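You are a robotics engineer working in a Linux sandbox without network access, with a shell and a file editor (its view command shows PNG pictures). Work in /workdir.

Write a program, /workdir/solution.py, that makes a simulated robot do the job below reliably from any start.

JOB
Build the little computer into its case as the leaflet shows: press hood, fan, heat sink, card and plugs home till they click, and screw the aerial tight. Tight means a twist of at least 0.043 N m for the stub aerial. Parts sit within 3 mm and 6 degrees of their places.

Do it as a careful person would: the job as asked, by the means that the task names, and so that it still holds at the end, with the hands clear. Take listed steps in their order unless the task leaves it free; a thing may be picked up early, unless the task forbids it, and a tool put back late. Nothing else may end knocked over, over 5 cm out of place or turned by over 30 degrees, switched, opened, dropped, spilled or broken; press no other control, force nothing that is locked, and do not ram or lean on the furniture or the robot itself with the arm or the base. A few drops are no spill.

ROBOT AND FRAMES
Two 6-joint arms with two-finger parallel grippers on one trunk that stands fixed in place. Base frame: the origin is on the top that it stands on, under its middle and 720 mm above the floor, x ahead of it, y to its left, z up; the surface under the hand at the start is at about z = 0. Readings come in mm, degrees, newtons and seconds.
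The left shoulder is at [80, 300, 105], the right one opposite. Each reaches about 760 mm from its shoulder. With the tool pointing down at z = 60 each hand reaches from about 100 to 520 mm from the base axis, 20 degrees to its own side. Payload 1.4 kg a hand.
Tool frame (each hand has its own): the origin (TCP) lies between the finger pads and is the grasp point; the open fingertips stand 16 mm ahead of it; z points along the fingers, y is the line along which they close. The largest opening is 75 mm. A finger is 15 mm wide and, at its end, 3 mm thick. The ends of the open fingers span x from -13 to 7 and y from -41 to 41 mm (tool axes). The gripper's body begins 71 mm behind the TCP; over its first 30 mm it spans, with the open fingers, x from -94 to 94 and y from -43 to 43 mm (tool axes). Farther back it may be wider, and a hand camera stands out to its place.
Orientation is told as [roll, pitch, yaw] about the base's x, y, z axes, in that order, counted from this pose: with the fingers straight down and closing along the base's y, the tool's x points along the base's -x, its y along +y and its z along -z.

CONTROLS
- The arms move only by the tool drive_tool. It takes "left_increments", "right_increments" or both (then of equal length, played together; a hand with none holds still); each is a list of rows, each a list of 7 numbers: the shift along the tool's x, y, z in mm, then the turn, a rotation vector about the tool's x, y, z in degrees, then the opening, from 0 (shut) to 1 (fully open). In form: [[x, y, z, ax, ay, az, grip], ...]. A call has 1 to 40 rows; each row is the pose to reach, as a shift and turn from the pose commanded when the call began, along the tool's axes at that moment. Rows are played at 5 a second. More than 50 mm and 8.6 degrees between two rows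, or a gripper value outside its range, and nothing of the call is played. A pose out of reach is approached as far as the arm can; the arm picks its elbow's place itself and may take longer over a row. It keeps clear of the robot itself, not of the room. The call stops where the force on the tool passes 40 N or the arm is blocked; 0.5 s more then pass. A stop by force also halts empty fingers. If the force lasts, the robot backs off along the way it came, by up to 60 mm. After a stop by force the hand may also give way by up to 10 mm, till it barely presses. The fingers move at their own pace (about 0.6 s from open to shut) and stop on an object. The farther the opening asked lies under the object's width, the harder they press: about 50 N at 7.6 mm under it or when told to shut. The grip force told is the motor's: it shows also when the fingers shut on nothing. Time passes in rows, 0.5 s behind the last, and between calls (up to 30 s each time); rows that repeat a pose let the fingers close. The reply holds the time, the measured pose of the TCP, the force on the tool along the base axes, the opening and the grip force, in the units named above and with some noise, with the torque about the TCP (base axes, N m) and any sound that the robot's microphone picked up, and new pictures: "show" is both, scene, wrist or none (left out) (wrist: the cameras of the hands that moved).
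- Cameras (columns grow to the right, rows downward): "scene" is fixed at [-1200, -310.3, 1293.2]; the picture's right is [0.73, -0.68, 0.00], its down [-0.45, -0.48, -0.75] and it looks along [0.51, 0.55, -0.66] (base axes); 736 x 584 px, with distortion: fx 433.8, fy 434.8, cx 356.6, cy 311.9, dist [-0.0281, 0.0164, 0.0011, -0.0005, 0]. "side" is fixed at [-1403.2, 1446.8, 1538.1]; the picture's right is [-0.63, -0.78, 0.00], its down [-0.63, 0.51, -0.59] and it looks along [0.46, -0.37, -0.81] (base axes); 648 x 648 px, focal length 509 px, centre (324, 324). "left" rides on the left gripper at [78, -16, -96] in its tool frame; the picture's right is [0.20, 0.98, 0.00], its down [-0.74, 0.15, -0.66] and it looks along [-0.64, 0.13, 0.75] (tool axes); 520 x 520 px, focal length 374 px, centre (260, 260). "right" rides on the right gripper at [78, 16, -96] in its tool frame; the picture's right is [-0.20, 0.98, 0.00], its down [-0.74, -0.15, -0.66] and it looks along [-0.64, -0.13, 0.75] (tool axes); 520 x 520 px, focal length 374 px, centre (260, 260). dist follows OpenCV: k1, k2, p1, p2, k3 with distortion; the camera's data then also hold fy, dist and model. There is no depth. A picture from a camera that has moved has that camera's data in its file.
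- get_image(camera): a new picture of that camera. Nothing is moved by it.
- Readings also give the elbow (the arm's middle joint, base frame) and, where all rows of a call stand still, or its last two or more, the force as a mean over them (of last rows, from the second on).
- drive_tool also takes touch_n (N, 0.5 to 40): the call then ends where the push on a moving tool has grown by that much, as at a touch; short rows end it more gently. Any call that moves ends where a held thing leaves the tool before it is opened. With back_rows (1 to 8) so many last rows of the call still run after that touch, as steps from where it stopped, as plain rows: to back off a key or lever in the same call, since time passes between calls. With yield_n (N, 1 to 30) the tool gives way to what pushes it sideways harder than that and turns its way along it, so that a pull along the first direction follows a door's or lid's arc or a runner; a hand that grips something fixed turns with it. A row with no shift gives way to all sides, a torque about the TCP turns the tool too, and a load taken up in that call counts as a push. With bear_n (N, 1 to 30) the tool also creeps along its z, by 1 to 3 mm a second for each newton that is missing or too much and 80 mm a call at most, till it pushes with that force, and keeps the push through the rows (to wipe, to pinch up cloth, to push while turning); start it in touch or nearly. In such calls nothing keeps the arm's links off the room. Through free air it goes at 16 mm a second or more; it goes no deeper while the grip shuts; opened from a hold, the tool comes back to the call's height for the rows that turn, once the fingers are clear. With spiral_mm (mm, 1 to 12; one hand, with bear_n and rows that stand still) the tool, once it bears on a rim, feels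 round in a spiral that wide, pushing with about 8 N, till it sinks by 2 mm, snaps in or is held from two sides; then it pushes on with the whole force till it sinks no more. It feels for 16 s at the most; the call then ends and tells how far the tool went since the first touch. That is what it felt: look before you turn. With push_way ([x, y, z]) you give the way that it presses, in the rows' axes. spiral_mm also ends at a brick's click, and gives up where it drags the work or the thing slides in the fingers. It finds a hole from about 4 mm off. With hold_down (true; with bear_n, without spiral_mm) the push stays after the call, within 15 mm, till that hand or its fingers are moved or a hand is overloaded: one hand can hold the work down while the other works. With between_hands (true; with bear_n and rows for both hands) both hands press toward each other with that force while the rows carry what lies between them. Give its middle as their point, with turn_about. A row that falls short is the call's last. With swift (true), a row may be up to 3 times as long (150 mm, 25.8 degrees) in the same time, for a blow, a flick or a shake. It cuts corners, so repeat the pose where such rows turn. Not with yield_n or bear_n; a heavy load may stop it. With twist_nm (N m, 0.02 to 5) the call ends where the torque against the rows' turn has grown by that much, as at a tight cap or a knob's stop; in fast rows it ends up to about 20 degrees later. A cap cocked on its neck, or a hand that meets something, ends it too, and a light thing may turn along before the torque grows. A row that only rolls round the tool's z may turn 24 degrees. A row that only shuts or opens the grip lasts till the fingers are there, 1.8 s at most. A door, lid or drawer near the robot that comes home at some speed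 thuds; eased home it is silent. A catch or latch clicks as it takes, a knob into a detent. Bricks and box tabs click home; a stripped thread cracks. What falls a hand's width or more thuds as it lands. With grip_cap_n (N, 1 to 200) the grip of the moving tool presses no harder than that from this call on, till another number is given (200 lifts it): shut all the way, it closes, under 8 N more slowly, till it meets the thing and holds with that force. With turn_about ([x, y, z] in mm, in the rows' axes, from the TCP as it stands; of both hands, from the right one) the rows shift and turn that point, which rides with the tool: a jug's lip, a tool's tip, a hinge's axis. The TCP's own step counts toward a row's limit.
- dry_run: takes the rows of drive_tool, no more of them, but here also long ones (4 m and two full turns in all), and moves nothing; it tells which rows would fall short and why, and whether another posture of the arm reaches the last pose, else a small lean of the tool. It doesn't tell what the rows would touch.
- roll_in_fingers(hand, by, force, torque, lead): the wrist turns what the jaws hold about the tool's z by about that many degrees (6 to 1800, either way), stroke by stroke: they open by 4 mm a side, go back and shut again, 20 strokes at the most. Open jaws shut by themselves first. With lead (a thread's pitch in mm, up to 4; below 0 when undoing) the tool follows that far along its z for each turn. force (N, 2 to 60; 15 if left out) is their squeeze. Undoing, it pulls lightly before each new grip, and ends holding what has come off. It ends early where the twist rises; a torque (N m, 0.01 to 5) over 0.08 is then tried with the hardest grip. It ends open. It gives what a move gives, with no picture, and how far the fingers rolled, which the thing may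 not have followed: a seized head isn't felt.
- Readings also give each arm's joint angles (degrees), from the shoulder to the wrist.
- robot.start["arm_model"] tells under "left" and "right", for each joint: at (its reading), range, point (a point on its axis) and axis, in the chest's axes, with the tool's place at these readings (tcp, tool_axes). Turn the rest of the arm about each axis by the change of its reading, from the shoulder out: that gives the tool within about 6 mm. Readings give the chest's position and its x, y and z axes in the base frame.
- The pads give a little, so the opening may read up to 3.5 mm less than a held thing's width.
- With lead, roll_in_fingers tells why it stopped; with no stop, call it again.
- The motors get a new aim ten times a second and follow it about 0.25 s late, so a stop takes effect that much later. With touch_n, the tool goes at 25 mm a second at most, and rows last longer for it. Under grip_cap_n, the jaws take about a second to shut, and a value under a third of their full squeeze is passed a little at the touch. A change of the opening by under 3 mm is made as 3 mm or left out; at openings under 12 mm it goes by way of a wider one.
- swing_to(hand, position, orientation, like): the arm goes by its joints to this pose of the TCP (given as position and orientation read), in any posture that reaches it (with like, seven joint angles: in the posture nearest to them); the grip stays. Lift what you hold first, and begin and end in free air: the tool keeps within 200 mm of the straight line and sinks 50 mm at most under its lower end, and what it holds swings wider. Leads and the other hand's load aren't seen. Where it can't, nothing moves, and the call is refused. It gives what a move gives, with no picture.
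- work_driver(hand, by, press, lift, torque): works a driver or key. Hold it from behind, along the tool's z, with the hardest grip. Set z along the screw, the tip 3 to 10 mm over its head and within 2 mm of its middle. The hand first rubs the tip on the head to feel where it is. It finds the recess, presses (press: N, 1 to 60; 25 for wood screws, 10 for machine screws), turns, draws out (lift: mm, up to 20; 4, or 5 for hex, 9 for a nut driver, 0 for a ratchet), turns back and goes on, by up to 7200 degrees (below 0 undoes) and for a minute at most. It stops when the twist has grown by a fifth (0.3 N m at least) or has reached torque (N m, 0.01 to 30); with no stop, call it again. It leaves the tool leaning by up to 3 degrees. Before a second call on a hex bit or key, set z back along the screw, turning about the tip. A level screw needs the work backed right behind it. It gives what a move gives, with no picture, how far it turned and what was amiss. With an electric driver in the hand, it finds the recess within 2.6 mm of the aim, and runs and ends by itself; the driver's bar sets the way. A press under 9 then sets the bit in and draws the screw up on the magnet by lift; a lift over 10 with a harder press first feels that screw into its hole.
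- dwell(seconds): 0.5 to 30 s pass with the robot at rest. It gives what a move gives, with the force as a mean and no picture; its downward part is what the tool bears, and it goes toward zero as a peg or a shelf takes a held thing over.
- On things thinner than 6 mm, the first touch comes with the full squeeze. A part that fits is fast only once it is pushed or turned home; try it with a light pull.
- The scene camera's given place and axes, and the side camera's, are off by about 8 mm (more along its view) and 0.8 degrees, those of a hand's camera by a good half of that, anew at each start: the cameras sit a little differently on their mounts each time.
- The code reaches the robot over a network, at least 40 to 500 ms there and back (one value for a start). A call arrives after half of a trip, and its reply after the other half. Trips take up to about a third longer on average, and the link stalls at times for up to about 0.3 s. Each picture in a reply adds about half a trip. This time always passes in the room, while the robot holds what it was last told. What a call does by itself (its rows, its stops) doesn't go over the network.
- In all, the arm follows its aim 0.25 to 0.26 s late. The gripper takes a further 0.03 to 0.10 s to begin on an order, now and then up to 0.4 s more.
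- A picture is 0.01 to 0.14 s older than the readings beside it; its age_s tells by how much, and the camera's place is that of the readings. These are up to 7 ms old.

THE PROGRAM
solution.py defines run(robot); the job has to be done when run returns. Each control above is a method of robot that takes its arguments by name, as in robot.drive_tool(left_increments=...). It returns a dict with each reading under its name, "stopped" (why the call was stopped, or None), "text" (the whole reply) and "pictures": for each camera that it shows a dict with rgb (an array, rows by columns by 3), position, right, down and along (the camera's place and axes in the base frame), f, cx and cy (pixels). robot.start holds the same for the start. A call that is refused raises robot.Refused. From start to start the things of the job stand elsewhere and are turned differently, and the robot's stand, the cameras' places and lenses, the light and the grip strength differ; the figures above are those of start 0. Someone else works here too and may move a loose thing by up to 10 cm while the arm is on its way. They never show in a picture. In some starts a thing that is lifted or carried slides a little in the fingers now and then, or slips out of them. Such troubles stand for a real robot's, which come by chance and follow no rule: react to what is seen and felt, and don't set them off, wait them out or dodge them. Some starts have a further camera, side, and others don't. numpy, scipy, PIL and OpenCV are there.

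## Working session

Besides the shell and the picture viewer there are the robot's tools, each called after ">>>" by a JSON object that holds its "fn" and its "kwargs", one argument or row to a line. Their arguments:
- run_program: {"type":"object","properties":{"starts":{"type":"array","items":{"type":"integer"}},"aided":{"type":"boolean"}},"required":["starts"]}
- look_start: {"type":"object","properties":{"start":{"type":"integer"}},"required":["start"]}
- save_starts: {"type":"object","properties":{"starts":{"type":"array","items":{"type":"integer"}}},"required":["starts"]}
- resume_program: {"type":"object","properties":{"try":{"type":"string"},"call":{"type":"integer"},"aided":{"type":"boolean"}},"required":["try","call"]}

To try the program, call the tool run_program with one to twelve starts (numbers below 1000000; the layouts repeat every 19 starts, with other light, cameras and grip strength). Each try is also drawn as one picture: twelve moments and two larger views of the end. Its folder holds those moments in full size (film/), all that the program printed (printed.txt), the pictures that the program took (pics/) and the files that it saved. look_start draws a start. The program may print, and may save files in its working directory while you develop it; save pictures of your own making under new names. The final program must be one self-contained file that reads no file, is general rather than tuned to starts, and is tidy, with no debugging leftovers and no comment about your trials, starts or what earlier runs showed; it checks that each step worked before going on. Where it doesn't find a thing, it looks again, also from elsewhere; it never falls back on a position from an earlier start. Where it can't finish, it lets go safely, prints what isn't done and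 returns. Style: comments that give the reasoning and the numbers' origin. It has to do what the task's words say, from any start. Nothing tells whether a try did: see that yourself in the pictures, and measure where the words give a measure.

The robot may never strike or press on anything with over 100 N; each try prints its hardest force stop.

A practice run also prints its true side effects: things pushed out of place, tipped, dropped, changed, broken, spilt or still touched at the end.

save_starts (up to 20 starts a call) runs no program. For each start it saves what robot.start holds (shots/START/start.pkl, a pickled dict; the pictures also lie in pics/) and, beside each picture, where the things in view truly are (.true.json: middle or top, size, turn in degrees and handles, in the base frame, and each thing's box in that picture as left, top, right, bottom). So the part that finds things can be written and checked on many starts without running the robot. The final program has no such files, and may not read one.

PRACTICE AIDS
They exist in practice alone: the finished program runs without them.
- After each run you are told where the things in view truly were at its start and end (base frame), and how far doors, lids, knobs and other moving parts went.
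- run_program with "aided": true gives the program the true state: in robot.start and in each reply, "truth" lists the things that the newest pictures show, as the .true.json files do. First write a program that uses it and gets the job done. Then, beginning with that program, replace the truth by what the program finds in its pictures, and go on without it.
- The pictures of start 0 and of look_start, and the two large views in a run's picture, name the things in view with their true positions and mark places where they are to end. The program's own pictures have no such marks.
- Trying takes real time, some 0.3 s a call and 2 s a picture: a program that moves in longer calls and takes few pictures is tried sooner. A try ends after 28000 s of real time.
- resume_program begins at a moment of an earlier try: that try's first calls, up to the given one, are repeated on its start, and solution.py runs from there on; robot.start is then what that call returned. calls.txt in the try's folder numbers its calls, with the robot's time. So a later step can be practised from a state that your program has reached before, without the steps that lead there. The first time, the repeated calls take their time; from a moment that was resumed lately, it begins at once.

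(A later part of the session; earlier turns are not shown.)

>>> {"fn": "run_program", "kwargs": {
  "starts": [76,77,79,82,83,84,85,87,88,89,91,92],
  "aided": true
}}

```text
start 76: the program ran to its end; ended at 1223 s after 1098 calls; force stops 0; side effects: pc stick is still touched; picture: runs/025_start76/film.png
truly, at the start (base frame, mm): case base middle [347.0, 18.0, 12.0], turned -91.0 degrees; computer board middle [77.0, 140.0, 9.0], turned 129.0 degrees; heat sink middle [415.0, 247.0, 9.0], turned -121.0 degrees; servo card middle [214.0, 29.0, 13.0], turned 20.0 degrees; case hood middle [297.0, 203.0, 22.0], turned 93.0 degrees; cooling fan middle [159.0, -54.0, 8.0], turned -70.0 degrees; stub aerial middle [311.0, -218.0, 58.0], turned -99.0 degrees; trackball receiver middle [272.0, -209.0, 37.0], turned -99.0 degrees; memory stick middle [281.0, -154.0, 41.0], turned -99.0 degrees; wrist rest middle [307.0, 430.0, 12.0], turned 0.0 degrees; plug holder middle [296.0, -185.0, 11.0], turned -99.0 degrees; small dish middle [232.0, 345.0, 11.0], turned -90.0 degrees; trackball ball middle [221.0, -330.0, 25.0], turned 10.0 degrees; small dish middle [221.0, -330.0, 11.0], turned -92.0 degrees; leaflet middle [533.0, -109.0, 118.0], turned -90.0 degrees; key cap middle [347.0, 520.0, 8.0], turned -90.0 degrees
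truly, at the end (base frame, mm): case base middle [346.0, 18.0, 12.0], turned -90.0 degrees; computer board middle [346.0, 18.0, 25.0], turned -90.0 degrees; heat sink middle [338.0, 36.0, 27.0], turned 90.0 degrees; servo card middle [365.0, 32.0, 31.0], turned -90.0 degrees; case hood middle [346.0, 18.0, 32.0], turned -91.0 degrees; cooling fan middle [338.0, 36.0, 56.0], turned -90.0 degrees; stub aerial middle [364.0, -8.0, 71.0], turned -150.0 degrees; trackball receiver middle [346.0, -4.0, 45.0], turned -89.0 degrees; memory stick middle [255.0, 348.0, 134.0], turned -76.0 degrees; trackball ball middle [221.0, -330.0, 25.0], turned 10.0 degrees; small dish middle [232.0, 345.0, 11.0], turned -90.0 degrees; small dish middle [221.0, -330.0, 11.0], turned -92.0 degrees; wrist rest middle [307.0, 430.0, 12.0], turned 0.0 degrees; plug holder middle [297.0, -186.0, 11.0], turned -99.0 degrees; key cap middle [347.0, 520.0, 8.0], turned -90.0 degrees; switch board middle [222.0, 545.0, 7.0], turned -90.0 degrees
plans l11.2 l6.3 l10.8 l11.1 l7.0 r8.0 r-5.0 r3.9 r2.7 l-0.4 | retry aeri rece rece stic stic stic stic stic stic stic stic stic stic stic stic stic stic stic stic stic stic stic stic stic stic stic stic stic stic stic stic stic stic stic stic stic stic stic stic | wide stic | Trouble with the stick: the stick does not go in. Trouble with the stick: the stick does not go in. Trouble with the stick: the stick does not go in. Trouble with the stick: no free way for the left arm. Trouble with the stick: no free way for the left arm. Trouble with the stick: no free way for the left arm. Giving up: the stick has failed six times. While clearing the hands: no free way for the left arm. Not done: the stick is not in its place.

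start 77: the program ran to its end; ended at 1102 s after 1078 calls; force stops 0; side effects: none; picture: runs/025_start77/film.png
truly, at the start (base frame, mm): case base middle [288.0, -62.0, 12.0], turned -103.0 degrees; computer board middle [90.0, 26.0, 9.0], turned -87.0 degrees; heat sink middle [249.0, 114.0, 9.0], turned 117.0 degrees; servo card middle [148.0, -135.0, 13.0], turned 64.0 degrees; case hood middle [355.0, 101.0, 22.0], turned 152.0 degrees; cooling fan middle [166.0, -46.0, 8.0], turned -168.0 degrees; stub aerial middle [243.0, -259.0, 58.0], turned -104.0 degrees; trackball receiver middle [204.0, -248.0, 37.0], turned -104.0 degrees; memory stick middle [218.0, -193.0, 41.0], turned -104.0 degrees; trackball ball middle [354.0, -361.0, 25.0], turned 16.0 degrees; small dish middle [354.0, -361.0, 11.0], turned -86.0 degrees; wrist rest middle [307.0, 380.0, 12.0], turned 0.0 degrees; small dish middle [232.0, 295.0, 11.0], turned -90.0 degrees; key cap middle [347.0, 470.0, 8.0], turned -90.0 degrees; plug holder middle [231.0, -225.0, 11.0], turned -104.0 degrees; key switch middle [287.0, 485.0, 11.0], turned -90.0 degrees
truly, at the end (base frame, mm): case base middle [288.0, -61.0, 12.0], turned -103.0 degrees; computer board middle [288.0, -61.0, 25.0], turned -103.0 degrees; heat sink middle [285.0, -42.0, 27.0], turned -13.0 degrees; servo card middle [310.0, -52.0, 31.0], turned 77.0 degrees; case hood middle [288.0, -61.0, 32.0], turned -103.0 degrees; cooling fan middle [285.0, -42.0, 56.0], turned 167.0 degrees; stub aerial middle [300.0, -91.0, 71.0], turned -73.0 degrees; trackball receiver middle [283.0, -83.0, 45.0], turned 78.0 degrees; memory stick middle [191.0, -189.0, 16.0], turned -100.0 degrees; wrist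 rest middle [307.0, 380.0, 12.0], turned 0.0 degrees; small dish middle [232.0, 295.0, 11.0], turned -90.0 degrees; trackball ball middle [354.0, -361.0, 25.0], turned 16.0 degrees; small dish middle [354.0, -361.0, 11.0], turned -86.0 degrees; plug holder middle [230.0, -226.0, 11.0], turned -105.0 degrees; key switch middle [287.0, 485.0, 11.0], turned -90.0 degrees; key cap middle [347.0, 470.0, 8.0], turned -90.0 degrees
plans l6.4T r12.0 l6.3 l6.3 r10.8 l11.9T r11.7 r7.0 r12.0 r0.4 r4.0 r3.9 r3.1 r2.5 r-3.0 r-3.8 | retry stic stic stic stic stic stic stic stic stic stic stic stic stic stic stic stic stic stic stic stic stic stic stic stic | wide stic stic stic stic | Trouble with the heat sink: the heat sink is not where it was. Trouble with the stick: the stick does not go in. Trouble with the stick: the stick does not go in. Trouble with the stick: the fingers stand 0.0 mm apart, for a part of 8.5. Trouble with the stick: the fingers stand 0.0 mm apart, for a part of 18. Trouble with the stick: the fingers stand 0.0 mm apart, for a part of 18. Trouble with the stick: the fingers stand 0.0 mm apart, for a part of 18. Giving up: the stick has failed six times. Not done: the stick is not in its place.

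start 79: the program ran to its end; ended at 2125 s after 1966 calls; force stops 0; side effects: none; picture: runs/025_start79/film.png
truly, at the start (base frame, mm): case base middle [328.0, -59.0, 12.0], turned 72.0 degrees; computer board middle [212.0, 98.0, 9.0], turned 114.0 degrees; heat sink middle [133.0, -240.0, 9.0], turned 24.0 degrees; servo card middle [255.0, -199.0, 13.0], turned -174.0 degrees; case hood middle [377.0, 143.0, 22.0], turned -61.0 degrees; cooling fan middle [182.0, -151.0, 8.0], turned -61.0 degrees; stub aerial middle [321.0, -328.0, 58.0], turned -86.0 degrees; trackball receiver middle [281.0, -329.0, 37.0], turned -86.0 degrees; memory stick middle [277.0, -273.0, 41.0], turned -86.0 degrees; wrist rest middle [307.0, 330.0, 12.0], turned 0.0 degrees; plug holder middle [299.0, -300.0, 11.0], turned -86.0 degrees; key cap middle [347.0, 420.0, 8.0], turned -90.0 degrees; trackball ball middle [331.0, -426.0, 25.0], turned 39.0 degrees; small dish middle [331.0, -426.0, 11.0], turned -63.0 degrees; leaflet middle [552.0, -179.0, 118.0], turned -87.0 degrees; small dish middle [232.0, 245.0, 11.0], turned -90.0 degrees
truly, at the end (base frame, mm): case base middle [328.0, -59.0, 12.0], turned 72.0 degrees; computer board middle [327.0, -60.0, 25.0], turned 72.0 degrees; servo card middle [305.0, -67.0, 31.0], turned -108.0 degrees; case hood middle [328.0, -59.0, 32.0], turned 72.0 degrees; cooling fan middle [330.0, -79.0, 56.0], turned -108.0 degrees; stub aerial middle [318.0, -29.0, 71.0], turned 162.0 degrees; trackball receiver middle [334.0, -39.0, 45.0], turned -109.0 degrees; memory stick middle [272.0, -272.0, 41.0], turned -93.0 degrees; wrist rest middle [307.0, 330.0, 12.0], turned 0.0 degrees; plug holder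 middle [294.0, -299.0, 11.0], turned -86.0 degrees; trackball ball middle [331.0, -426.0, 25.0], turned 39.0 degrees; key switch middle [287.0, 435.0, 11.0], turned -90.0 degrees; switch board middle [222.0, 445.0, 7.0], turned -90.0 degrees; small dish middle [331.0, -426.0, 11.0], turned -63.0 degrees; key cap middle [347.0, 420.0, 8.0], turned -90.0 degrees; small dish middle [232.0, 245.0, 11.0], turned -90.0 degrees
plans r12.0 r-3.5T r4.2 r10.8 l12.0T r11.9 r7.0 r9.1 r8.3 r6.4 r3.3 r3.2 r-0.4 r-3.7 r-4.2 | retry stic stic stic stic stic stic stic stic stic stic stic stic stic stic stic stic stic stic stic stic stic stic stic stic stic stic stic stic stic stic stic stic stic stic stic stic stic stic stic stic stic stic stic stic stic stic stic stic stic stic stic stic stic stic stic stic stic stic stic stic stic stic stic stic stic stic stic stic stic stic stic stic | wide base base stic stic stic | Trouble with the heat sink: the heat sink is not where it was. Trouble with the stick: the stick does not go in. Trouble with the stick: the stick does not go in. Trouble with the stick: the stick does not go in. Trouble with the stick: the stick does not go in. Trouble with the stick: the stick does not go in. Trouble with the stick: the stick does not go in. Giving up: the stick has failed six times. Not done: the stick is not in its place.

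start 82: the program ran to its end; ended at 1472 s after 1104 calls; force stops 0; side effects: none; picture: runs/025_start82/film.png
truly, at the start (base frame, mm): case base middle [288.0, 92.0, 12.0], turned 6.0 degrees; computer board middle [195.0, 214.0, 9.0], turned 19.0 degrees; heat sink middle [150.0, 33.0, 9.0], turned 28.0 degrees; servo card middle [319.0, -56.0, 13.0], turned -3.0 degrees; case hood middle [366.0, 329.0, 22.0], turned -88.0 degrees; cooling fan middle [102.0, -128.0, 8.0], turned 94.0 degrees; stub aerial middle [275.0, -198.0, 58.0], turned -102.0 degrees; trackball receiver middle [236.0, -188.0, 37.0], turned -102.0 degrees; memory stick middle [248.0, -133.0, 41.0], turned -102.0 degrees; trackball ball middle [392.0, -305.0, 25.0], turned 26.0 degrees; small dish middle [392.0, -305.0, 11.0], turned -76.0 degrees; wrist rest middle [307.0, 430.0, 12.0], turned 0.0 degrees; small dish middle [232.0, 345.0, 11.0], turned -90.0 degrees; plug holder middle [261.0, -165.0, 11.0], turned -102.0 degrees; key cap middle [347.0, 520.0, 8.0], turned -90.0 degrees; leaflet middle [548.0, 52.0, 118.0], turned -90.0 degrees
truly, at the end (base frame, mm): case base middle [287.0, 92.0, 12.0], turned 6.0 degrees; computer board middle [287.0, 92.0, 25.0], turned 6.0 degrees; case hood middle [287.0, 92.0, 32.0], turned 6.0 degrees; cooling fan middle [270.0, 82.0, 56.0], turned -174.0 degrees; stub aerial middle [311.0, 112.0, 71.0], turned -144.0 degrees; memory stick middle [206.0, -119.0, 10.0], turned -106.0 degrees; small dish middle [232.0, 345.0, 11.0], turned -90.0 degrees; wrist rest middle [307.0, 430.0, 12.0], turned 0.0 degrees; trackball ball middle [392.0, -305.0, 25.0], turned 26.0 degrees; small dish middle [392.0,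 -305.0, 11.0], turned -76.0 degrees; plug holder middle [261.0, -165.0, 11.0], turned -102.0 degrees; key cap middle [347.0, 520.0, 8.0], turned -90.0 degrees; switch board middle [222.0, 545.0, 7.0], turned -90.0 degrees; key cap middle [347.0, 585.0, 8.0], turned -90.0 degrees; resin ball middle [427.0, 585.0, 33.0], turned -90.0 degrees; ball rest middle [427.0, 585.0, 6.0], turned -90.0 degrees
plans l12.0 l10.3 l2.8 l6.3 l10.8 l12.0 l3.0 r4.0 l-3.0 r3.9 l0.8 r-0.5 r-3.1 l-4.2 l-4.6 | retry boar aeri stic stic stic stic stic stic stic stic stic stic stic stic | wide boar boar boar base | Trouble with the board: the board is not where it was. Trouble with the board: the left arm cannot reach [305.  85.  66.]. Trouble with the stick: the stick does not go in. Trouble with the stick: the fingers stand 0.0 mm apart, for a part of 18. Trouble with the stick: the fingers stand 0.0 mm apart, for a part of 8.5. Trouble with the stick: the fingers stand 0.0 mm apart, for a part of 18. Trouble with the stick: the fingers stand 0.0 mm apart, for a part of 8.5. Trouble with the stick: the fingers stand 0.0 mm apart, for a part of 18. Giving up: the stick has failed six times. Not done: the stick is not in its place.

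start 83: the program ran to its end; ended at 734 s after 581 calls; force stops 0; side effects: none; picture: runs/025_start83/film.png
truly, at the start (base frame, mm): case base middle [276.0, 92.0, 12.0], turned -173.0 degrees; computer board middle [81.0, 111.0, 9.0], turned -52.0 degrees; heat sink middle [408.0, 99.0, 9.0], turned 108.0 degrees; servo card middle [169.0, -56.0, 13.0], turned -117.0 degrees; case hood middle [337.0, 233.0, 22.0], turned 11.0 degrees; cooling fan middle [403.0, -216.0, 8.0], turned -134.0 degrees; stub aerial middle [357.0, -109.0, 58.0], turned -109.0 degrees; trackball receiver middle [320.0, -94.0, 37.0], turned -109.0 degrees; memory stick middle [338.0, -41.0, 41.0], turned -109.0 degrees; trackball ball middle [245.0, -212.0, 25.0], turned 8.0 degrees; small dish middle [245.0, -212.0, 11.0], turned -94.0 degrees; small dish middle [232.0, 395.0, 11.0], turned -90.0 degrees; wrist rest middle [307.0, 480.0, 12.0], turned 0.0 degrees; plug holder middle [348.0, -74.0, 11.0], turned -109.0 degrees; key cap middle [347.0, 570.0, 8.0], turned -90.0 degrees; leaflet middle [578.0, 38.0, 118.0], turned -87.0 degrees
truly, at the end (base frame, mm): case base middle [276.0, 92.0, 12.0], turned -173.0 degrees; computer board middle [275.0, 92.0, 25.0], turned -173.0 degrees; heat sink middle [436.0, 163.0, 9.0], turned -155.0 degrees; servo card middle [169.0, -56.0, 13.0], turned -117.0 degrees; case hood middle [337.0, 233.0, 22.0], turned 11.0 degrees; cooling fan middle [403.0, -216.0, 8.0], turned -134.0 degrees; stub aerial middle [357.0, -109.0, 58.0], turned -109.0 degrees; trackball receiver middle [320.0, -94.0, 37.0], turned -109.0 degrees; memory stick middle [338.0, -41.0, 41.0], turned -109.0 degrees; small dish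 middle [232.0, 395.0, 11.0], turned -90.0 degrees; trackball ball middle [245.0, -212.0, 25.0], turned 8.0 degrees; wrist rest middle [307.0, 480.0, 12.0], turned 0.0 degrees; small dish middle [245.0, -212.0, 11.0], turned -94.0 degrees; key cap middle [347.0, 570.0, 8.0], turned -90.0 degrees; switch board middle [222.0, 595.0, 7.0], turned -90.0 degrees; plug holder middle [348.0, -74.0, 11.0], turned -109.0 degrees
plans r7.5 l6.3 | retry | wide | Trouble with the heat sink: the left arm was stopped: stopped in row 7 (left hand): the held thing left the tool; the commanded pose is now the measur Trouble with the heat sink: the heat sink is nowhere to be seen. Trouble with the heat sink: the heat sink is nowhere to be seen. Trouble with the heat sink: the heat sink is nowhere to be seen. Trouble with the heat sink: the heat sink is nowhere to be seen. Trouble with the heat sink: the heat sink is nowhere to be seen. Giving up: the heat sink has failed six times. Not done: the heat sink is not in its place; the card is not in its place; the hood is not in its place; the fan is not in its place; the aerial is no

start 84: the program ran to its end; ended at 1091 s after 800 calls; force stops 0; side effects: none; picture: runs/025_start84/film.png
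truly, at the start (base frame, mm): case base middle [187.0, 14.0, 12.0], turned 170.0 degrees; computer board middle [244.0, 172.0, 9.0], turned -34.0 degrees; heat sink middle [367.0, 91.0, 9.0], turned 94.0 degrees; servo card middle [147.0, 115.0, 13.0], turned -137.0 degrees; case hood middle [299.0, 313.0, 22.0], turned 98.0 degrees; cooling fan middle [109.0, -188.0, 8.0], turned 17.0 degrees; stub aerial middle [243.0, -160.0, 58.0], turned -62.0 degrees; trackball receiver middle [207.0, -177.0, 37.0], turned -62.0 degrees; memory stick middle [181.0, -127.0, 41.0], turned -62.0 degrees; leaflet middle [523.0, 136.0, 118.0], turned -92.0 degrees; trackball ball middle [178.0, -291.0, 25.0], turned -11.0 degrees; small dish middle [178.0, -291.0, 11.0], turned -113.0 degrees; wrist rest middle [257.0, 480.0, 12.0], turned 0.0 degrees; small dish middle [182.0, 395.0, 11.0], turned -90.0 degrees; plug holder middle [212.0, -143.0, 11.0], turned -62.0 degrees; key cap middle [297.0, 570.0, 8.0], turned -90.0 degrees
truly, at the end (base frame, mm): case base middle [187.0, 13.0, 12.0], turned 170.0 degrees; computer board middle [187.0, 14.0, 25.0], turned 169.0 degrees; heat sink middle [206.0, 18.0, 27.0], turned 170.0 degrees; servo card middle [197.0, -8.0, 31.0], turned 170.0 degrees; case hood middle [187.0, 13.0, 32.0], turned 170.0 degrees; cooling fan middle [206.0, 18.0, 56.0], turned 79.0 degrees; stub aerial middle [158.0, 1.0, 71.0], turned -101.0 degrees; trackball receiver middle [165.0, 18.0, 45.0], turned -11.0 degrees; memory stick middle [169.0, 35.0, 49.0], turned -9.0 degrees; trackball ball middle [178.0, -291.0, 25.0], turned -11.0 degrees; small dish middle [182.0, 395.0, 11.0], turned -90.0 degrees; small dish middle [178.0, -291.0, 11.0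], turned -113.0 degrees; wrist rest middle [257.0, 480.0, 12.0], turned 0.0 degrees; plug holder middle [213.0, -143.0, 11.0], turned -62.0 degrees; key cap middle [297.0, 570.0, 8.0], turned -90.0 degrees; key switch middle [237.0, 585.0, 11.0], turned -90.0 degrees
plans l12.0 l6.3 l10.8 l12.0 r-8.7 r3.7 r9.9 r7.4 r6.4 l3.9 | retry stic stic stic stic stic stic stic stic stic stic stic stic stic stic stic stic stic stic stic stic stic stic stic | wide stic stic stic stic | Trouble with the fan: the right arm would fall short. Trouble with the stick: the stick does not go in. Done: all parts are in, and the aerial is tight.

start 85: the program ran to its end; ended at 1499 s after 1162 calls; force stops 0; side effects: none; picture: runs/025_start85/film.png
truly, at the start (base frame, mm): case base middle [180.0, 9.0, 12.0], turned -42.0 degrees; computer board middle [172.0, 179.0, 9.0], turned 79.0 degrees; heat sink middle [52.0, 65.0, 9.0], turned 24.0 degrees; servo card middle [252.0, -247.0, 13.0], turned -63.0 degrees; case hood middle [296.0, 217.0, 22.0], turned -4.0 degrees; cooling fan middle [20.0, -105.0, 8.0], turned 93.0 degrees; stub aerial middle [247.0, -190.0, 58.0], turned -82.0 degrees; trackball receiver middle [207.0, -193.0, 37.0], turned -82.0 degrees; memory stick middle [199.0, -138.0, 41.0], turned -82.0 degrees; leaflet middle [481.0, -100.0, 118.0], turned -90.0 degrees; wrist rest middle [257.0, 430.0, 12.0], turned 0.0 degrees; trackball ball middle [194.0, -348.0, 25.0], turned 26.0 degrees; small dish middle [194.0, -348.0, 11.0], turned -76.0 degrees; small dish middle [182.0, 345.0, 11.0], turned -90.0 degrees; plug holder middle [223.0, -163.0, 11.0], turned -82.0 degrees; key cap middle [297.0, 520.0, 8.0], turned -90.0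 degrees
truly, at the end (base frame, mm): case base middle [180.0, 9.0, 12.0], turned -42.0 degrees; computer board middle [180.0, 9.0, 25.0], turned -42.0 degrees; heat sink middle [161.0, 16.0, 27.0], turned -132.0 degrees; servo card middle [183.0, 33.0, 31.0], turned 138.0 degrees; case hood middle [180.0, 9.0, 32.0], turned -42.0 degrees; cooling fan middle [162.0, 15.0, 56.0], turned -42.0 degrees; stub aerial middle [212.0, 5.0, 71.0], turned -42.0 degrees; trackball receiver middle [197.0, -5.0, 45.0], turned -41.0 degrees; memory stick middle [192.0, -92.0, 4.0], turned 68.0 degrees; trackball ball middle [194.0, -348.0, 25.0], turned 26.0 degrees; small dish middle [194.0, -348.0, 11.0], turned -76.0 degrees; wrist rest middle [257.0, 430.0, 12.0], turned 0.0 degrees; small dish middle [182.0, 345.0, 11.0], turned -90.0 degrees; key cap middle [297.0, 520.0, 8.0], turned -90.0 degrees; plug holder middle [223.0, -164.0, 11.0], turned -82.0 degrees; key switch middle [237.0, 535.0, 11.0], turned -90.0 degrees
plans l11.1 r-0.4 r8.4 l12.0 l0.4T l7.0 r12.0 r-7.4 l6.8 r3.9 r3.3 r-2.2 l-2.2 r-3.0 | retry stic stic stic stic stic stic stic stic stic stic stic stic stic stic stic stic stic stic stic stic stic stic stic stic stic stic stic stic stic stic stic stic stic stic stic stic | wide base base base stic stic stic | Trouble with the stick: the stick does not go in. Trouble with the stick: the stick does not go in. Trouble with the stick: the stick does not go in. Trouble with the stick: the fingers stand 0.0 mm apart, for a part of 18. Trouble with the stick: the fingers stand 0.0 mm apart, for a part of 8.5. Trouble with the stick: the fingers stand 0.0 mm apart, for a part of 8.5. Giving up: the stick has failed six times. Not done: the stick is not in its place.

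start 87: the program ran to its end; ended at 1524 s after 1587 calls; force stops 0; side effects: none; picture: runs/025_start87/film.png
truly, at the start (base frame, mm): case base middle [335.0, -60.0, 12.0], turned -104.0 degrees; computer board middle [201.0, 185.0, 9.0], turned 132.0 degrees; heat sink middle [343.0, -186.0, 9.0], turned -29.0 degrees; servo card middle [188.0, 16.0, 13.0], turned -5.0 degrees; case hood middle [433.0, 284.0, 22.0], turned 34.0 degrees; cooling fan middle [218.0, -334.0, 8.0], turned -129.0 degrees; stub aerial middle [187.0, -178.0, 58.0], turned -111.0 degrees; trackball receiver middle [151.0, -161.0, 37.0], turned -111.0 degrees; memory stick middle [171.0, -109.0, 41.0], turned -111.0 degrees; trackball ball middle [384.0, -302.0, 25.0], turned 27.0 degrees; small dish middle [384.0, -302.0, 11.0], turned -75.0 degrees; wrist rest middle [307.0, 380.0, 12.0], turned 0.0 degrees; small dish middle [232.0, 295.0, 11.0], turned -90.0 degrees; key cap middle [347.0, 470.0, 8.0], turned -90.0 degrees; resin ball middle [427.0, 535.0, 33.0], turned -90.0 degrees; ball rest middle [427.0, 535.0, 6.0], turned -90.0 degrees
truly, at the end (base frame, mm): case base middle [335.0, -60.0, 12.0], turned -104.0 degrees; computer board middle [336.0, -61.0, 25.0], turned -104.0 degrees; case hood middle [335.0, -60.0, 32.0], turned -103.0 degrees; cooling fan middle [332.0, -41.0, 56.0], turned -104.0 degrees; stub aerial middle [347.0, -90.0, 71.0], turned -134.0 degrees; trackball receiver middle [331.0, -82.0, 45.0], turned 77.0 degrees; memory stick middle [191.0, -132.0, 19.0], turned -173.0 degrees; wrist rest middle [307.0, 380.0, 12.0], turned 0.0 degrees; small dish middle [232.0, 295.0, 11.0], turned -90.0 degrees; trackball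 ball middle [384.0, -302.0, 25.0], turned 27.0 degrees; small dish middle [384.0, -302.0, 11.0], turned -75.0 degrees; key cap middle [347.0, 470.0, 8.0], turned -90.0 degrees; switch board middle [222.0, 495.0, 7.0], turned -90.0 degrees; key cap middle [347.0, 535.0, 8.0], turned -90.0 degrees; plug holder middle [180.0, -140.0, 11.0], turned -111.0 degrees; resin ball middle [427.0, 535.0, 33.0], turned -90.0 degrees
plans l6.0 r6.3 r10.8 l8.0 r7.0 r11.9 r-5.8 l3.7 r3.2 r3.2 r3.1 l-0.5 r-1.4 | retry card aeri stic stic stic stic stic stic stic stic stic stic stic stic stic stic stic stic stic stic stic stic stic stic stic stic stic stic stic stic stic stic stic stic stic stic stic stic stic stic stic stic stic stic stic stic stic stic stic stic stic stic stic stic stic stic stic stic stic stic stic stic stic stic stic stic stic | wide boar rece rece stic stic base base base stic stic stic stic stic stic stic stic stic | Trouble with the stick: the stick does not go in. Trouble with the stick: the stick does not go in. Trouble with the stick: the stick does not go in. Trouble with the stick: the stick does not go in. Trouble with the stick: the stick does not go in. Trouble with the stick: the stick does not come to hang over its place. Giving up: the stick has failed six times. Not done: the stick is not in its place.

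start 88: the program ran to its end; ended at 531 s after 833 calls; force stops 0; side effects: none; picture: runs/025_start88/film.png
truly, at the start (base frame, mm): case base middle [183.0, 33.0, 12.0], turned 178.0 degrees; computer board middle [34.0, 153.0, 9.0], turned 120.0 degrees; heat sink middle [334.0, 50.0, 9.0], turned -85.0 degrees; servo card middle [149.0, -291.0, 13.0], turned 51.0 degrees; case hood middle [326.0, 154.0, 22.0], turned -93.0 degrees; cooling fan middle [128.0, -94.0, 8.0], turned 126.0 degrees; stub aerial middle [291.0, -216.0, 58.0], turned -95.0 degrees; trackball receiver middle [251.0, -210.0, 37.0], turned -95.0 degrees; memory stick middle [256.0, -155.0, 41.0], turned -95.0 degrees; plug holder middle [273.0, -184.0, 11.0], turned -95.0 degrees; trackball ball middle [219.0, -317.0, 25.0], turned -13.0 degrees; small dish middle [219.0, -317.0, 11.0], turned -115.0 degrees; wrist rest middle [257.0, 430.0, 12.0], turned 0.0 degrees; leaflet middle [512.0, -95.0, 118.0], turned -86.0 degrees; small dish middle [182.0, 345.0, 11.0], turned -90.0 degrees; key cap middle [297.0, 520.0, 8.0], turned -90.0 degrees
truly, at the end (base frame, mm): case base middle [183.0, 33.0, 12.0], turned 178.0 degrees; computer board middle [184.0, 33.0, 25.0], turned 178.0 degrees; heat sink middle [202.0, 40.0, 27.0], turned -2.0 degrees; servo card middle [149.0, -291.0, 13.0], turned 51.0 degrees; case hood middle [326.0, 154.0, 22.0], turned -93.0 degrees; cooling fan middle [128.0, -94.0, 8.0], turned 126.0 degrees; stub aerial middle [291.0, -216.0, 58.0], turned -95.0 degrees; trackball receiver middle [251.0, -210.0, 37.0], turned -95.0 degrees; memory stick middle [256.0, -155.0, 41.0], turned -95.0 degrees; trackball ball middle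 [216.0, -301.0, 25.0], turned 77.0 degrees; small dish middle [218.0, -312.0, 11.0], turned -116.0 degrees; wrist rest middle [257.0, 430.0, 12.0], turned 0.0 degrees; small dish middle [182.0, 345.0, 11.0], turned -90.0 degrees; plug holder middle [273.0, -184.0, 11.0], turned -95.0 degrees; key cap middle [297.0, 520.0, 8.0], turned -90.0 degrees; switch board middle [172.0, 545.0, 7.0], turned -90.0 degrees
plans r6.8T l12.0 l6.3 r1.4T r-5.1T r-11.1T r-15.5T r-22.5T r-26.9T | retry | wide | Trouble with the card: the fingers do not get round the card. Trouble with the card: the fingers do not get round the card. Trouble with the card: the fingers do not get round the card. Trouble with the card: the fingers do not get round the card. Trouble with the card: the fingers do not get round the card. Trouble with the card: the fingers do not get round the card. Giving up: the card has failed six times. Not done: the card is not in its place; the hood is not in its place; the fan is not in its place; the aerial is not in its place; the receiver is not

start 89: the program ran to its end; ended at 985 s after 656 calls; force stops 0; side effects: none; picture: runs/025_start89/film.png
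truly, at the start (base frame, mm): case base middle [260.0, 138.0, 12.0], turned -93.0 degrees; computer board middle [104.0, 124.0, 9.0], turned 127.0 degrees; heat sink middle [89.0, -3.0, 9.0], turned -131.0 degrees; servo card middle [146.0, 258.0, 13.0], turned -12.0 degrees; case hood middle [408.0, 375.0, 22.0], turned 112.0 degrees; cooling fan middle [294.0, -1.0, 8.0], turned -7.0 degrees; stub aerial middle [235.0, -94.0, 58.0], turned -88.0 degrees; trackball receiver middle [195.0, -94.0, 37.0], turned -88.0 degrees; memory stick middle [193.0, -38.0, 41.0], turned -88.0 degrees; trackball ball middle [317.0, -227.0, 25.0], turned 45.0 degrees; small dish middle [317.0, -227.0, 11.0], turned -57.0 degrees; leaflet middle [473.0, 64.0, 118.0], turned -89.0 degrees; small dish middle [182.0, 445.0, 11.0], turned -90.0 degrees; wrist rest middle [257.0, 530.0, 12.0], turned 0.0 degrees; plug holder middle [214.0, -65.0, 11.0], turned -88.0 degrees; key cap middle [297.0, 620.0, 8.0], turned -90.0 degrees
truly, at the end (base frame, mm): case base middle [260.0, 138.0, 12.0], turned -93.0 degrees; computer board middle [259.0, 137.0, 25.0], turned -93.0 degrees; heat sink middle [252.0, 156.0, 27.0], turned 176.0 degrees; servo card middle [279.0, 150.0, 31.0], turned -94.0 degrees; case hood middle [260.0, 138.0, 32.0], turned -93.0 degrees; cooling fan middle [253.0, 156.0, 56.0], turned -4.0 degrees; stub aerial middle [276.0, 111.0, 71.0], turned 147.0 degrees; trackball receiver middle [258.0, 116.0, 45.0], turned 87.0 degrees; memory stick middle [242.0, 116.0, 49.0], turned -92.0 degrees; small dish middle [182.0, 445.0, 11.0], turned -90.0 degrees; trackball ball middle [317.0, -227.0, 25.0], turned 45.0 degrees; small dish middle [317.0, -227.0, 11.0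], turned -57.0 degrees; wrist rest middle [257.0, 530.0, 12.0], turned 0.0 degrees; key cap middle [297.0, 620.0, 8.0], turned -90.0 degrees; plug holder middle [215.0, -66.0, 11.0], turned -87.0 degrees; switch board middle [172.0, 645.0, 7.0], turned -90.0 degrees
plans l10.9 r4.3T l6.3 l5.1T l10.8 l9.8 l7.0 l11.5 r4.8 l3.8 | retry stic stic stic stic | wide base stic | Done: all parts are in, and the aerial is tight.

start 91: the program ran to its end; ended at 756 s after 483 calls; force stops 0; side effects: none; picture: runs/025_start91/film.png
truly, at the start (base frame, mm): case base middle [338.0, -267.0, 12.0], turned -100.0 degrees; computer board middle [94.0, -101.0, 9.0], turned -136.0 degrees; heat sink middle [345.0, -384.0, 9.0], turned 60.0 degrees; servo card middle [341.0, -448.0, 13.0], turned 144.0 degrees; case hood middle [349.0, -32.0, 22.0], turned -69.0 degrees; cooling fan middle [210.0, -206.0, 8.0], turned -173.0 degrees; stub aerial middle [279.0, -473.0, 58.0], turned -91.0 degrees; trackball receiver middle [239.0, -470.0, 37.0], turned -91.0 degrees; memory stick middle [241.0, -414.0, 41.0], turned -91.0 degrees; resin ball middle [427.0, 335.0, 33.0], turned -90.0 degrees; trackball ball middle [149.0, -539.0, 25.0], turned 2.0 degrees; small dish middle [149.0, -539.0, 11.0], turned -100.0 degrees; ball rest middle [427.0, 335.0, 6.0], turned -90.0 degrees; key cap middle [347.0, 270.0, 8.0], turned -90.0 degrees; key cap middle [347.0, 335.0, 8.0], turned -90.0 degrees; key switch middle [287.0, 285.0, 11.0], turned -90.0 degrees
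truly, at the end (base frame, mm): case base middle [338.0, -267.0, 12.0], turned -100.0 degrees; computer board middle [338.0, -267.0, 25.0], turned -100.0 degrees; heat sink middle [434.0, -296.0, 9.0], turned -81.0 degrees; servo card middle [341.0, -448.0, 13.0], turned 144.0 degrees; case hood middle [349.0, -32.0, 22.0], turned -69.0 degrees; cooling fan middle [210.0, -206.0, 8.0], turned -173.0 degrees; stub aerial middle [279.0, -473.0, 58.0], turned -91.0 degrees; trackball receiver middle [239.0, -470.0, 37.0], turned -91.0 degrees; memory stick middle [241.0, -414.0, 41.0], turned -91.0 degrees; key switch middle [287.0, 340.0, 11.0], turned -90.0 degrees; key switch middle [287.0, 285.0, 11.0], turned -90.0 degrees; switch board middle [222.0, 295.0, 7.0], turned -90.0 degrees; plug holder middle [260.0, -442.0, 11.0], turned -91.0 degrees; key cap middle [347.0, 335.0, 8.0], turned -90.0 degrees; key cap middle [347.0, 270.0, 8.0], turned -90.0 degrees; trackball base middle [311.0, 480.0, 36.0], turned -90.0 degrees
plans r12.0 r6.3 | retry boar | wide | Trouble with the heat sink: the right arm was stopped: stopped in row 10 (right hand): the held thing left the tool; the commanded pose is now the mea Trouble with the heat sink: no hand can bring the heat sink to its place. Trouble with the heat sink: no hand can bring the heat sink to its place. Trouble with the heat sink: no hand can bring the heat sink to its place. Trouble with the heat sink: no hand can bring the heat sink to its place. Trouble with the heat sink: no hand can bring the heat sink to its place. Giving up: the heat sink has failed six times. Not done: the heat sink is not in its place; the card is not in its place; the hood is not in its place; the fan is not in its place; the aerial is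 no

start 92: the program ran to its end; ended at 1832 s after 1835 calls; force stops 0; side effects: none; picture: runs/025_start92/film.png
truly, at the start (base frame, mm): case base middle [309.0, 2.0, 12.0], turned -72.0 degrees; computer board middle [190.0, 149.0, 9.0], turned 154.0 degrees; heat sink middle [429.0, 179.0, 9.0], turned -139.0 degrees; servo card middle [304.0, -116.0, 13.0], turned 37.0 degrees; case hood middle [396.0, 311.0, 22.0], turned -173.0 degrees; cooling fan middle [388.0, -255.0, 8.0], turned 163.0 degrees; stub aerial middle [267.0, -200.0, 58.0], turned -90.0 degrees; memory stick middle [227.0, -141.0, 41.0], turned -90.0 degrees; wrist rest middle [307.0, 430.0, 12.0], turned 0.0 degrees; small dish middle [232.0, 345.0, 11.0], turned -90.0 degrees; plug holder middle [247.0, -170.0, 11.0], turned -90.0 degrees; trackball ball middle [177.0, -280.0, 25.0], turned 9.0 degrees; small dish middle [177.0, -280.0, 11.0], turned -93.0 degrees; key cap middle [347.0, 520.0, 8.0], turned -90.0 degrees; leaflet middle [575.0, -88.0, 118.0], turned -86.0 degrees; resin ball middle [427.0, 585.0, 33.0], turned -90.0 degrees
truly, at the end (base frame, mm): case base middle [309.0, 2.0, 12.0], turned -72.0 degrees; computer board middle [309.0, 2.0, 25.0], turned -72.0 degrees; case hood middle [309.0, 2.0, 32.0], turned -72.0 degrees; cooling fan middle [296.0, 17.0, 56.0], turned -72.0 degrees; stub aerial middle [334.0, -17.0, 71.0], turned -162.0 degrees; memory stick middle [300.0, -24.0, 49.0], turned -72.0 degrees; small dish middle [232.0, 345.0, 11.0], turned -90.0 degrees; trackball ball middle [177.0, -280.0, 25.0], turned 9.0 degrees; wrist rest middle [307.0, 430.0, 12.0], turned 0.0 degrees; small dish middle [177.0, -280.0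, 11.0], turned -93.0 degrees; plug holder middle [245.0, -172.0, 11.0], turned -90.0 degrees; key cap middle [347.0, 520.0, 8.0], turned -90.0 degrees; switch board middle [222.0, 545.0, 7.0], turned -90.0 degrees; key switch middle [287.0, 590.0, 11.0], turned -90.0 degrees; key cap middle [347.0, 585.0, 8.0], turned -90.0 degrees; resin ball middle [427.0, 585.0, 33.0], turned -90.0 degrees
plans r12.0 l6.3 r8.4 l11.0T l10.8T r10.8 r5.9 r8.0 r-8.4 l5.6 r3.9 r3.3 l0.8 l-0.4 r-3.0 | retry rece stic stic stic stic stic stic stic stic stic stic stic stic stic stic stic stic stic stic stic stic stic stic stic stic stic stic stic stic stic stic stic stic stic stic stic stic stic stic stic stic stic stic stic stic stic stic stic stic stic stic stic stic stic stic stic stic stic stic | wide base rece stic stic stic base stic stic stic stic stic stic stic stic stic stic | Trouble with the hood: the hood is not where it was. Trouble with the stick: the stick does not go in. Trouble with the stick: the stick does not come to hang over its place. Trouble with the stick: the stick does not go in. Trouble with the stick: the stick does not come to hang over its place. Trouble with the stick: the stick does not go in. Done: all parts are in, and the aerial is tight.
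```

```bash
cd /workdir/runs; for s in 76 77 79 82 84 85 87 89 92; do echo == $s; grep -v '^   see\|^   sight' 025_start$s/verbose.txt | grep -A400 'PLAN stick' | grep 'PLAN\|DIPPED\|lifted\|heard\|press' | cut -c1-120 | head -16; done
```

```text
== 76
PLAN stick right 18 20 board 3.9
  lifted 17.0 [0.02 0.31 0.74 0.84 0.6  0.05] [-0.06 -0.56  0.56 -0.48  0.02 -0.07]
  DIPPED stick [0. 0.] [-0.6  0.8 10.2  0.1  0.2  0.1]
  DIPPED stick [0. 0.] [-0.7 -0.4  9.5 -0.8  0.2  0.3]
  DIPPED stick [1. 0.] [ 0.   0.7 10.5  1.6 -0.3 -0.4]
  DIPPED stick [-1.  0.] [ 0.2  1.8 10.5  1.1 -0.3 -0.3]
  DIPPED stick [0.  0.9] [-1.5  1.7 12.1  0.9 -0.  -0.5]
  DIPPED stick [ 0.  -0.9] [-1.6  0.6 14.5 -0.2 -0.1 -0.2]
  DIPPED stick [1.9 0. ] [-1.  -0.3 12.2  1.1  0.1 -0.3]
  DIPPED stick [-1.9  0. ] [-0.8 -0.  10.4 -1.7  0.3  0.2]
  DIPPED stick [1. 1.] [-1.1 -0.9 10.6 -0.2  0.3  0. ]
  DIPPED stick [-1. -1.] [ 1.1  3.  12.6  1.8 -0.2 -0.6]
  DIPPED stick [ 1. -1.] [ 0.4  0.6 10.9  0.6  0.1 -0.3]
  DIPPED stick [-1.  1.] [-1.2  0.2 11.3 -0.7  0.4  0.1]
PLAN stick right 8.5 0 board 2.7
  lifted 7.4 [-2.13 -0.73 -0.82 -0.22  0.24 -0.23] [ 0.03 -0.02  0.27 -0.27 -0.   -0.07]
== 77
PLAN stick right 18 20 board 4.0
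  lifted 16.6 [ 0.02 -0.71  0.93 -0.11 -0.14 -0.5 ] [-0.11 -0.1   0.52 -0.52 -0.01 -0.09]
  DIPPED stick [0. 0.] [-0.2 -0.7  9.1 -0.7  0.4  0.1]
  DIPPED stick [0. 0.] [ 0.5 -0.8  9.4 -0.7  0.4  0.1]
  DIPPED stick [1. 0.] [ 0.6 -0.9  8.3 -0.4  0.3  0.4]
  DIPPED stick [-1.  0.] [-0.1 -0.7  9.4 -0.7  0.6 -0.1]
  DIPPED stick [0.  0.9] [-0.4 -0.5  9.1 -0.7  0.6  0.3]
  DIPPED stick [ 0.  -0.9] [ 1.  -0.7  9.5 -0.7  0.3  0.2]
  DIPPED stick [1.9 0. ] [ 0.4 -1.   9.   0.   0.2  0.1]
  DIPPED stick [-1.9  0. ] [ 0.7 -0.   9.1 -0.7 -0.   0.2]
  DIPPED stick [1. 1.] [-0.3 -0.4  9.3 -0.4  0.2  0.2]
  DIPPED stick [-1. -1.] [ 0.9 -0.4  9.4 -0.7  0.2  0. ]
  DIPPED stick [ 1. -1.] [ 1.  -0.7  8.4 -0.5  0.7  0.2]
  DIPPED stick [-1.  1.] [-0.3 -0.7  9.3 -0.9  0.4  0. ]
PLAN stick right 18 20 board 3.9
  lifted 16.9 [ 0.12  3.93  3.35  4.26  0.34 -0.79] [ 0.06 -0.85  0.62 -0.24  0.01 -0.08]
== 79
PLAN stick right 18 10 board 6.4
  lifted 17.1 [-0.61  0.96  0.92  0.93  0.34  0.14] [ 0.03 -0.46  0.21  0.31  0.    0.03]
  DIPPED stick [0. 0.] [ 0.4  0.3  9.  -0.2 -0.  -0.1]
  DIPPED stick [0. 0.] [-0.1  0.7  9.1  0.4  0.4 -0.1]
  DIPPED stick [1. 0.] [0.1 0.5 9.7 0.4 0.4 0. ]
  DIPPED stick [-1.  0.] [-0.6  1.3 10.5  0.5  0.4  0.4]
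  DIPPED stick [0.  0.9] [-0.5  1.3 10.2  0.3  0.1  0.4]
  DIPPED stick [ 0.  -0.9] [0.6 1.  9.9 0.3 0.1 0. ]
  DIPPED stick [1.9 0. ] [-0.3  0.7  9.9  0.4  0.   0.3]
  DIPPED stick [-1.9  0. ] [ 0.1  2.7 12.3  0.3  0.3  0.1]
  DIPPED stick [1. 1.] [-0.6  0.6 10.5  0.5  0.  -0. ]
  DIPPED stick [-1. -1.] [ 0.3  0.8  9.4  0.1  0.  -0.1]
  DIPPED stick [ 1. -1.] [ 0.3  0.1 10.3  0.1 -0.1 -0.1]
  DIPPED stick [-1.  1.] [-2.   2.3 12.5  0.6  0.3 -0. ]
PLAN stick right 8.5 0 board 3.3
  lifted 7.6 [-0.82 -0.13  0.27 -0.37 -0.14 -0.21] [-0.02 -0.8   0.36  0.33 -0.01  0.09]
== 82
PLAN stick right 18 20 board 3.9
  lifted 17.0 [-0.38  0.66  0.22  0.42  0.41 -0.86] [ 0.03 -0.46  0.69 -0.34  0.06  0.09]
  DIPPED stick [0. 0.] [ 0.8  0.7  9.5 -0.5 -0.2  0.2]
  DIPPED stick [0. 0.] [ 0.8  1.2 10.   0.8  0.1  0. ]
  DIPPED stick [1. 0.] [ 0.5  1.3  9.6  0.6 -0.1 -0. ]
  DIPPED stick [-1.  0.] [-0.6 -0.3  9.7 -1.5  0.1  0.4]
  DIPPED stick [0.  0.9] [ 0.1  0.8  9.6  0.8 -0.5 -0.2]
  DIPPED stick [ 0.  -0.9] [ 1.9  1.5 11.6  1.1 -0.1 -0.2]
  DIPPED stick [1.9 0. ] [ 1.4 -1.3 11.5 -0.2 -0.2 -0.2]
  DIPPED stick [-1.9  0. ] [ 0.5  3.7 11.5  0.9 -0.3 -0. ]
  DIPPED stick [1. 1.] [-0.7 -0.7 11.5 -0.1  0.  -0. ]
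  DIPPED stick [-1. -1.] [ 1.9  1.5 11.3  0.3 -0.2 -0.1]
  DIPPED stick [ 1. -1.] [ 1.3 -1.5 11.5 -0.8 -0.5 -0.2]
  DIPPED stick [-1.  1.] [-0.4 -0.   9.9 -1.1 -0.5 -0.4]
PLAN stick left 18 20 board 0.8
PLAN stick right 8.5 10 board -0.5
== 84
PLAN stick right 18 10 board 6.4
  lifted 17.0 [-0.65 -0.24 -0.01 -0.28  0.03 -0.07] [-0.05 -0.16  0.36 -0.21 -0.09 -0.05]
  DIPPED stick [0. 0.] [ 0.2  1.   8.5 -0.3 -0.4 -0.2]
  DIPPED stick [0. 0.] [-0.   1.1  8.8 -0.2 -0.2 -0.1]
  DIPPED stick [1. 0.] [-0.   0.3  8.9 -0.3  0.1 -0. ]
  DIPPED stick [-1.  0.] [ 0.   0.3  8.5 -0.6 -0.1 -0.4]
  DIPPED stick [0.  0.9] [-0.5  0.3  9.2 -0.3 -0.1 -0.3]
  DIPPED stick [ 0.  -0.9] [ 0.6 -0.4  8.1 -0.8  0.  -0.6]
  DIPPED stick [1.9 0. ] [ 0.6 -1.1  8.5 -0.5 -0.1 -0.3]
  DIPPED stick [-1.9  0. ] [-0.2  1.5 11.  -0.2  0.1 -0.1]
  DIPPED stick [1. 1.] [-0.3 -1.6  8.5 -0.6  0.  -0.3]
  DIPPED stick [-1. -1.] [ 1.7  0.3 10.8 -0.6 -0.1 -0.6]
  DIPPED stick [ 1. -1.] [ 0.4 -2.1  8.4 -0.7  0.1 -0.4]
  DIPPED stick [-1.  1.] [-0.6  1.2 10.9  0.3 -0.2 -0.4]
PLAN stick left 18 20 board 3.9
  lifted 17.0 [-0.42 -2.1  -0.05  0.3   0.56  0.67] [-0.1  -0.03  0.15 -0.14 -0.01 -0.07]
== 85
PLAN stick left 18 0 board 6.8
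  lifted 16.8 [-0.38 -0.59 -1.38 -0.64  0.19  0.36] [-0.1   0.47 -1.24  0.59 -0.01 -0.1 ]
  DIPPED stick [0. 0.] [ 0.5  1.1 11.   0.2  0.1 -0.2]
  DIPPED stick [0. 0.] [ 0.1 -0.3  8.8  0.5  0.2 -0.4]
  DIPPED stick [1. 0.] [-0.   0.4  9.   0.8  0.3 -0.1]
  DIPPED stick [-1.  0.] [ 0.3 -1.8 11.8 -0.1 -0.2 -0.1]
  DIPPED stick [0.  0.9] [0.4 0.5 8.7 0.7 0.6 0.1]
  DIPPED stick [ 0.  -0.9] [-0.4 -0.4  8.7 -0.2 -0.  -0.3]
  DIPPED stick [1.9 0. ] [-0.3  1.7 11.7 -0.2 -0.1 -0.2]
  DIPPED stick [-1.9  0. ] [ 0.2 -0.9  9.6  0.3  0.1  0.1]
  DIPPED stick [1. 1.] [ 1.5  1.4 11.9  0.5 -0.1 -0.3]
  DIPPED stick [-1. -1.] [-0.5 -0.9  9.   0.1 -0.4 -0.1]
  DIPPED stick [ 1. -1.] [-0.5 -0.6  9.3 -0.4 -0.1 -0.1]
  DIPPED stick [-1.  1.] [ 0.4 -0.5  9.7  0.4  0.1 -0.1]
PLAN stick right 18 20 board 3.9
  lifted 16.8 [ 0.64  1.02 -1.18  0.2  -1.17 -0.85] [-0.08 -0.82  0.74 -0.36  0.05 -0.02]
== 87
PLAN stick left 18 20 board 3.7
  lifted 17.2 [ 1.4  -1.16  0.29  0.21 -1.37  0.33] [-0.03  0.06  0.    0.33 -0.03 -0.07]
  DIPPED stick [0. 0.] [-0.1  1.6  9.9  0.5  0.1  0.1]
  DIPPED stick [0. 0.] [ 0.1  0.  11.5  0.5  0.1  0.2]
  DIPPED stick [1. 0.] [-0.2  2.1  9.7  0.7  0.1  0.5]
  DIPPED stick [-1.  0.] [-0.6  2.1  9.8  0.5  0.2  0.3]
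  DIPPED stick [0.  0.9] [-0.2  2.   9.7  0.5 -0.1  0.1]
  DIPPED stick [ 0.  -0.9] [0.6 2.2 9.6 1.  0.1 0.3]
  DIPPED stick [1.9 0. ] [ 0.4 -0.9 11.6  0.6 -0.2  0.1]
  DIPPED stick [-1.9  0. ] [ 0.6  2.   9.7 -0.3  0.1 -0.1]
  DIPPED stick [1. 1.] [-0.7 -0.1 11.6  0.6 -0.1 -0.1]
  DIPPED stick [-1. -1.] [ 0.8  1.8 10.2  0.3  0.3  0.1]
  DIPPED stick [ 1. -1.] [ 2.  -0.3 11.5  0.8 -0.1  0.3]
  DIPPED stick [-1.  1.] [-0.6  1.6  9.7  0.1 -0.2  0.1]
PLAN stick right 18 20 board 3.2
  lifted 16.9 [ 0.03 -0.83  0.49 -0.46  0.33 -0.96] [-0.06 -0.28  0.18 -0.02 -0.02 -0.13]
== 89
PLAN stick left 18 20 board 3.8
  lifted 17.0 [-1.79  0.24  0.96  0.63 -0.11 -1.02] [-0.07  0.49 -0.33  0.24 -0.09 -0.06]
  DIPPED stick [0. 0.] [0.7 3.3 8.6 2.3 0.1 0.1]
  DIPPED stick [0. 0.] [ 0.5  1.2 11.6  0.8 -0.2  0.2]
  DIPPED stick [1. 0.] [ 0.7  0.4 11.8  1.8 -0.4  0.2]
  DIPPED stick [-1.  0.] [ 0.6  1.7  9.2  0.6  0.1 -0. ]
  DIPPED stick [0.  0.9] [ 0.5  1.1  7.7 -0.2 -0.  -0.3]
   [644 drive_tool t=968.7] None ['heard: snap']
  press 20 [-1.0, 1.5, 18.8] [ 0.1  0.8  0.5 -0.4 -0.2  0.1]
== 92
PLAN stick left 18 10 board 5.6
  lifted 17.0 [-0.03 -1.56 -2.43  0.11  0.59 -1.31] [ 0.   -0.03  0.38 -0.09 -0.05 -0.06]
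  DIPPED stick [0. 0.] [ 0.1  0.1  9.6  0.4  0.3 -0. ]
  DIPPED stick [0. 0.] [-0.1  0.7  9.9  0.5  0.1  0.2]
  DIPPED stick [1. 0.] [-0.3  1.2  9.6  0.3  0.3  0. ]
  DIPPED stick [-1.  0.] [ 0.1  0.1  9.7  0.3 -0.2  0.1]
  DIPPED stick [0.  0.9] [ 0.6 -0.   9.4  0.7 -0.  -0.1]
  DIPPED stick [ 0.  -0.9] [ 0.2 -0.4  9.3 -0.7 -0.   0. ]
  DIPPED stick [1.9 0. ] [ 0.8  2.9 11.3  1.  -0.2 -0.1]
  DIPPED stick [-1.9  0. ] [ 0.6 -0.7  9.4  0.7  0.5 -0.2]
  DIPPED stick [1. 1.] [ 0.9  1.   9.3  0.7  0.6 -0.4]
  DIPPED stick [-1. -1.] [-0.1  0.4  9.  -0.   0.3 -0.1]
  DIPPED stick [ 1. -1.] [ 0.2  1.2  9.4  0.2 -0.4  0.1]
  DIPPED stick [-1.  1.] [ 0.3 -0.   8.7  0.2  0.4  0.1]
PLAN stick right 18 20 board 3.9
  lifted 17.1 [-0.29 -0.07  1.28  0.76 -0.36  0.03] [-0.25 -0.65  0.49 -0.39 -0.06 -0.13]
```

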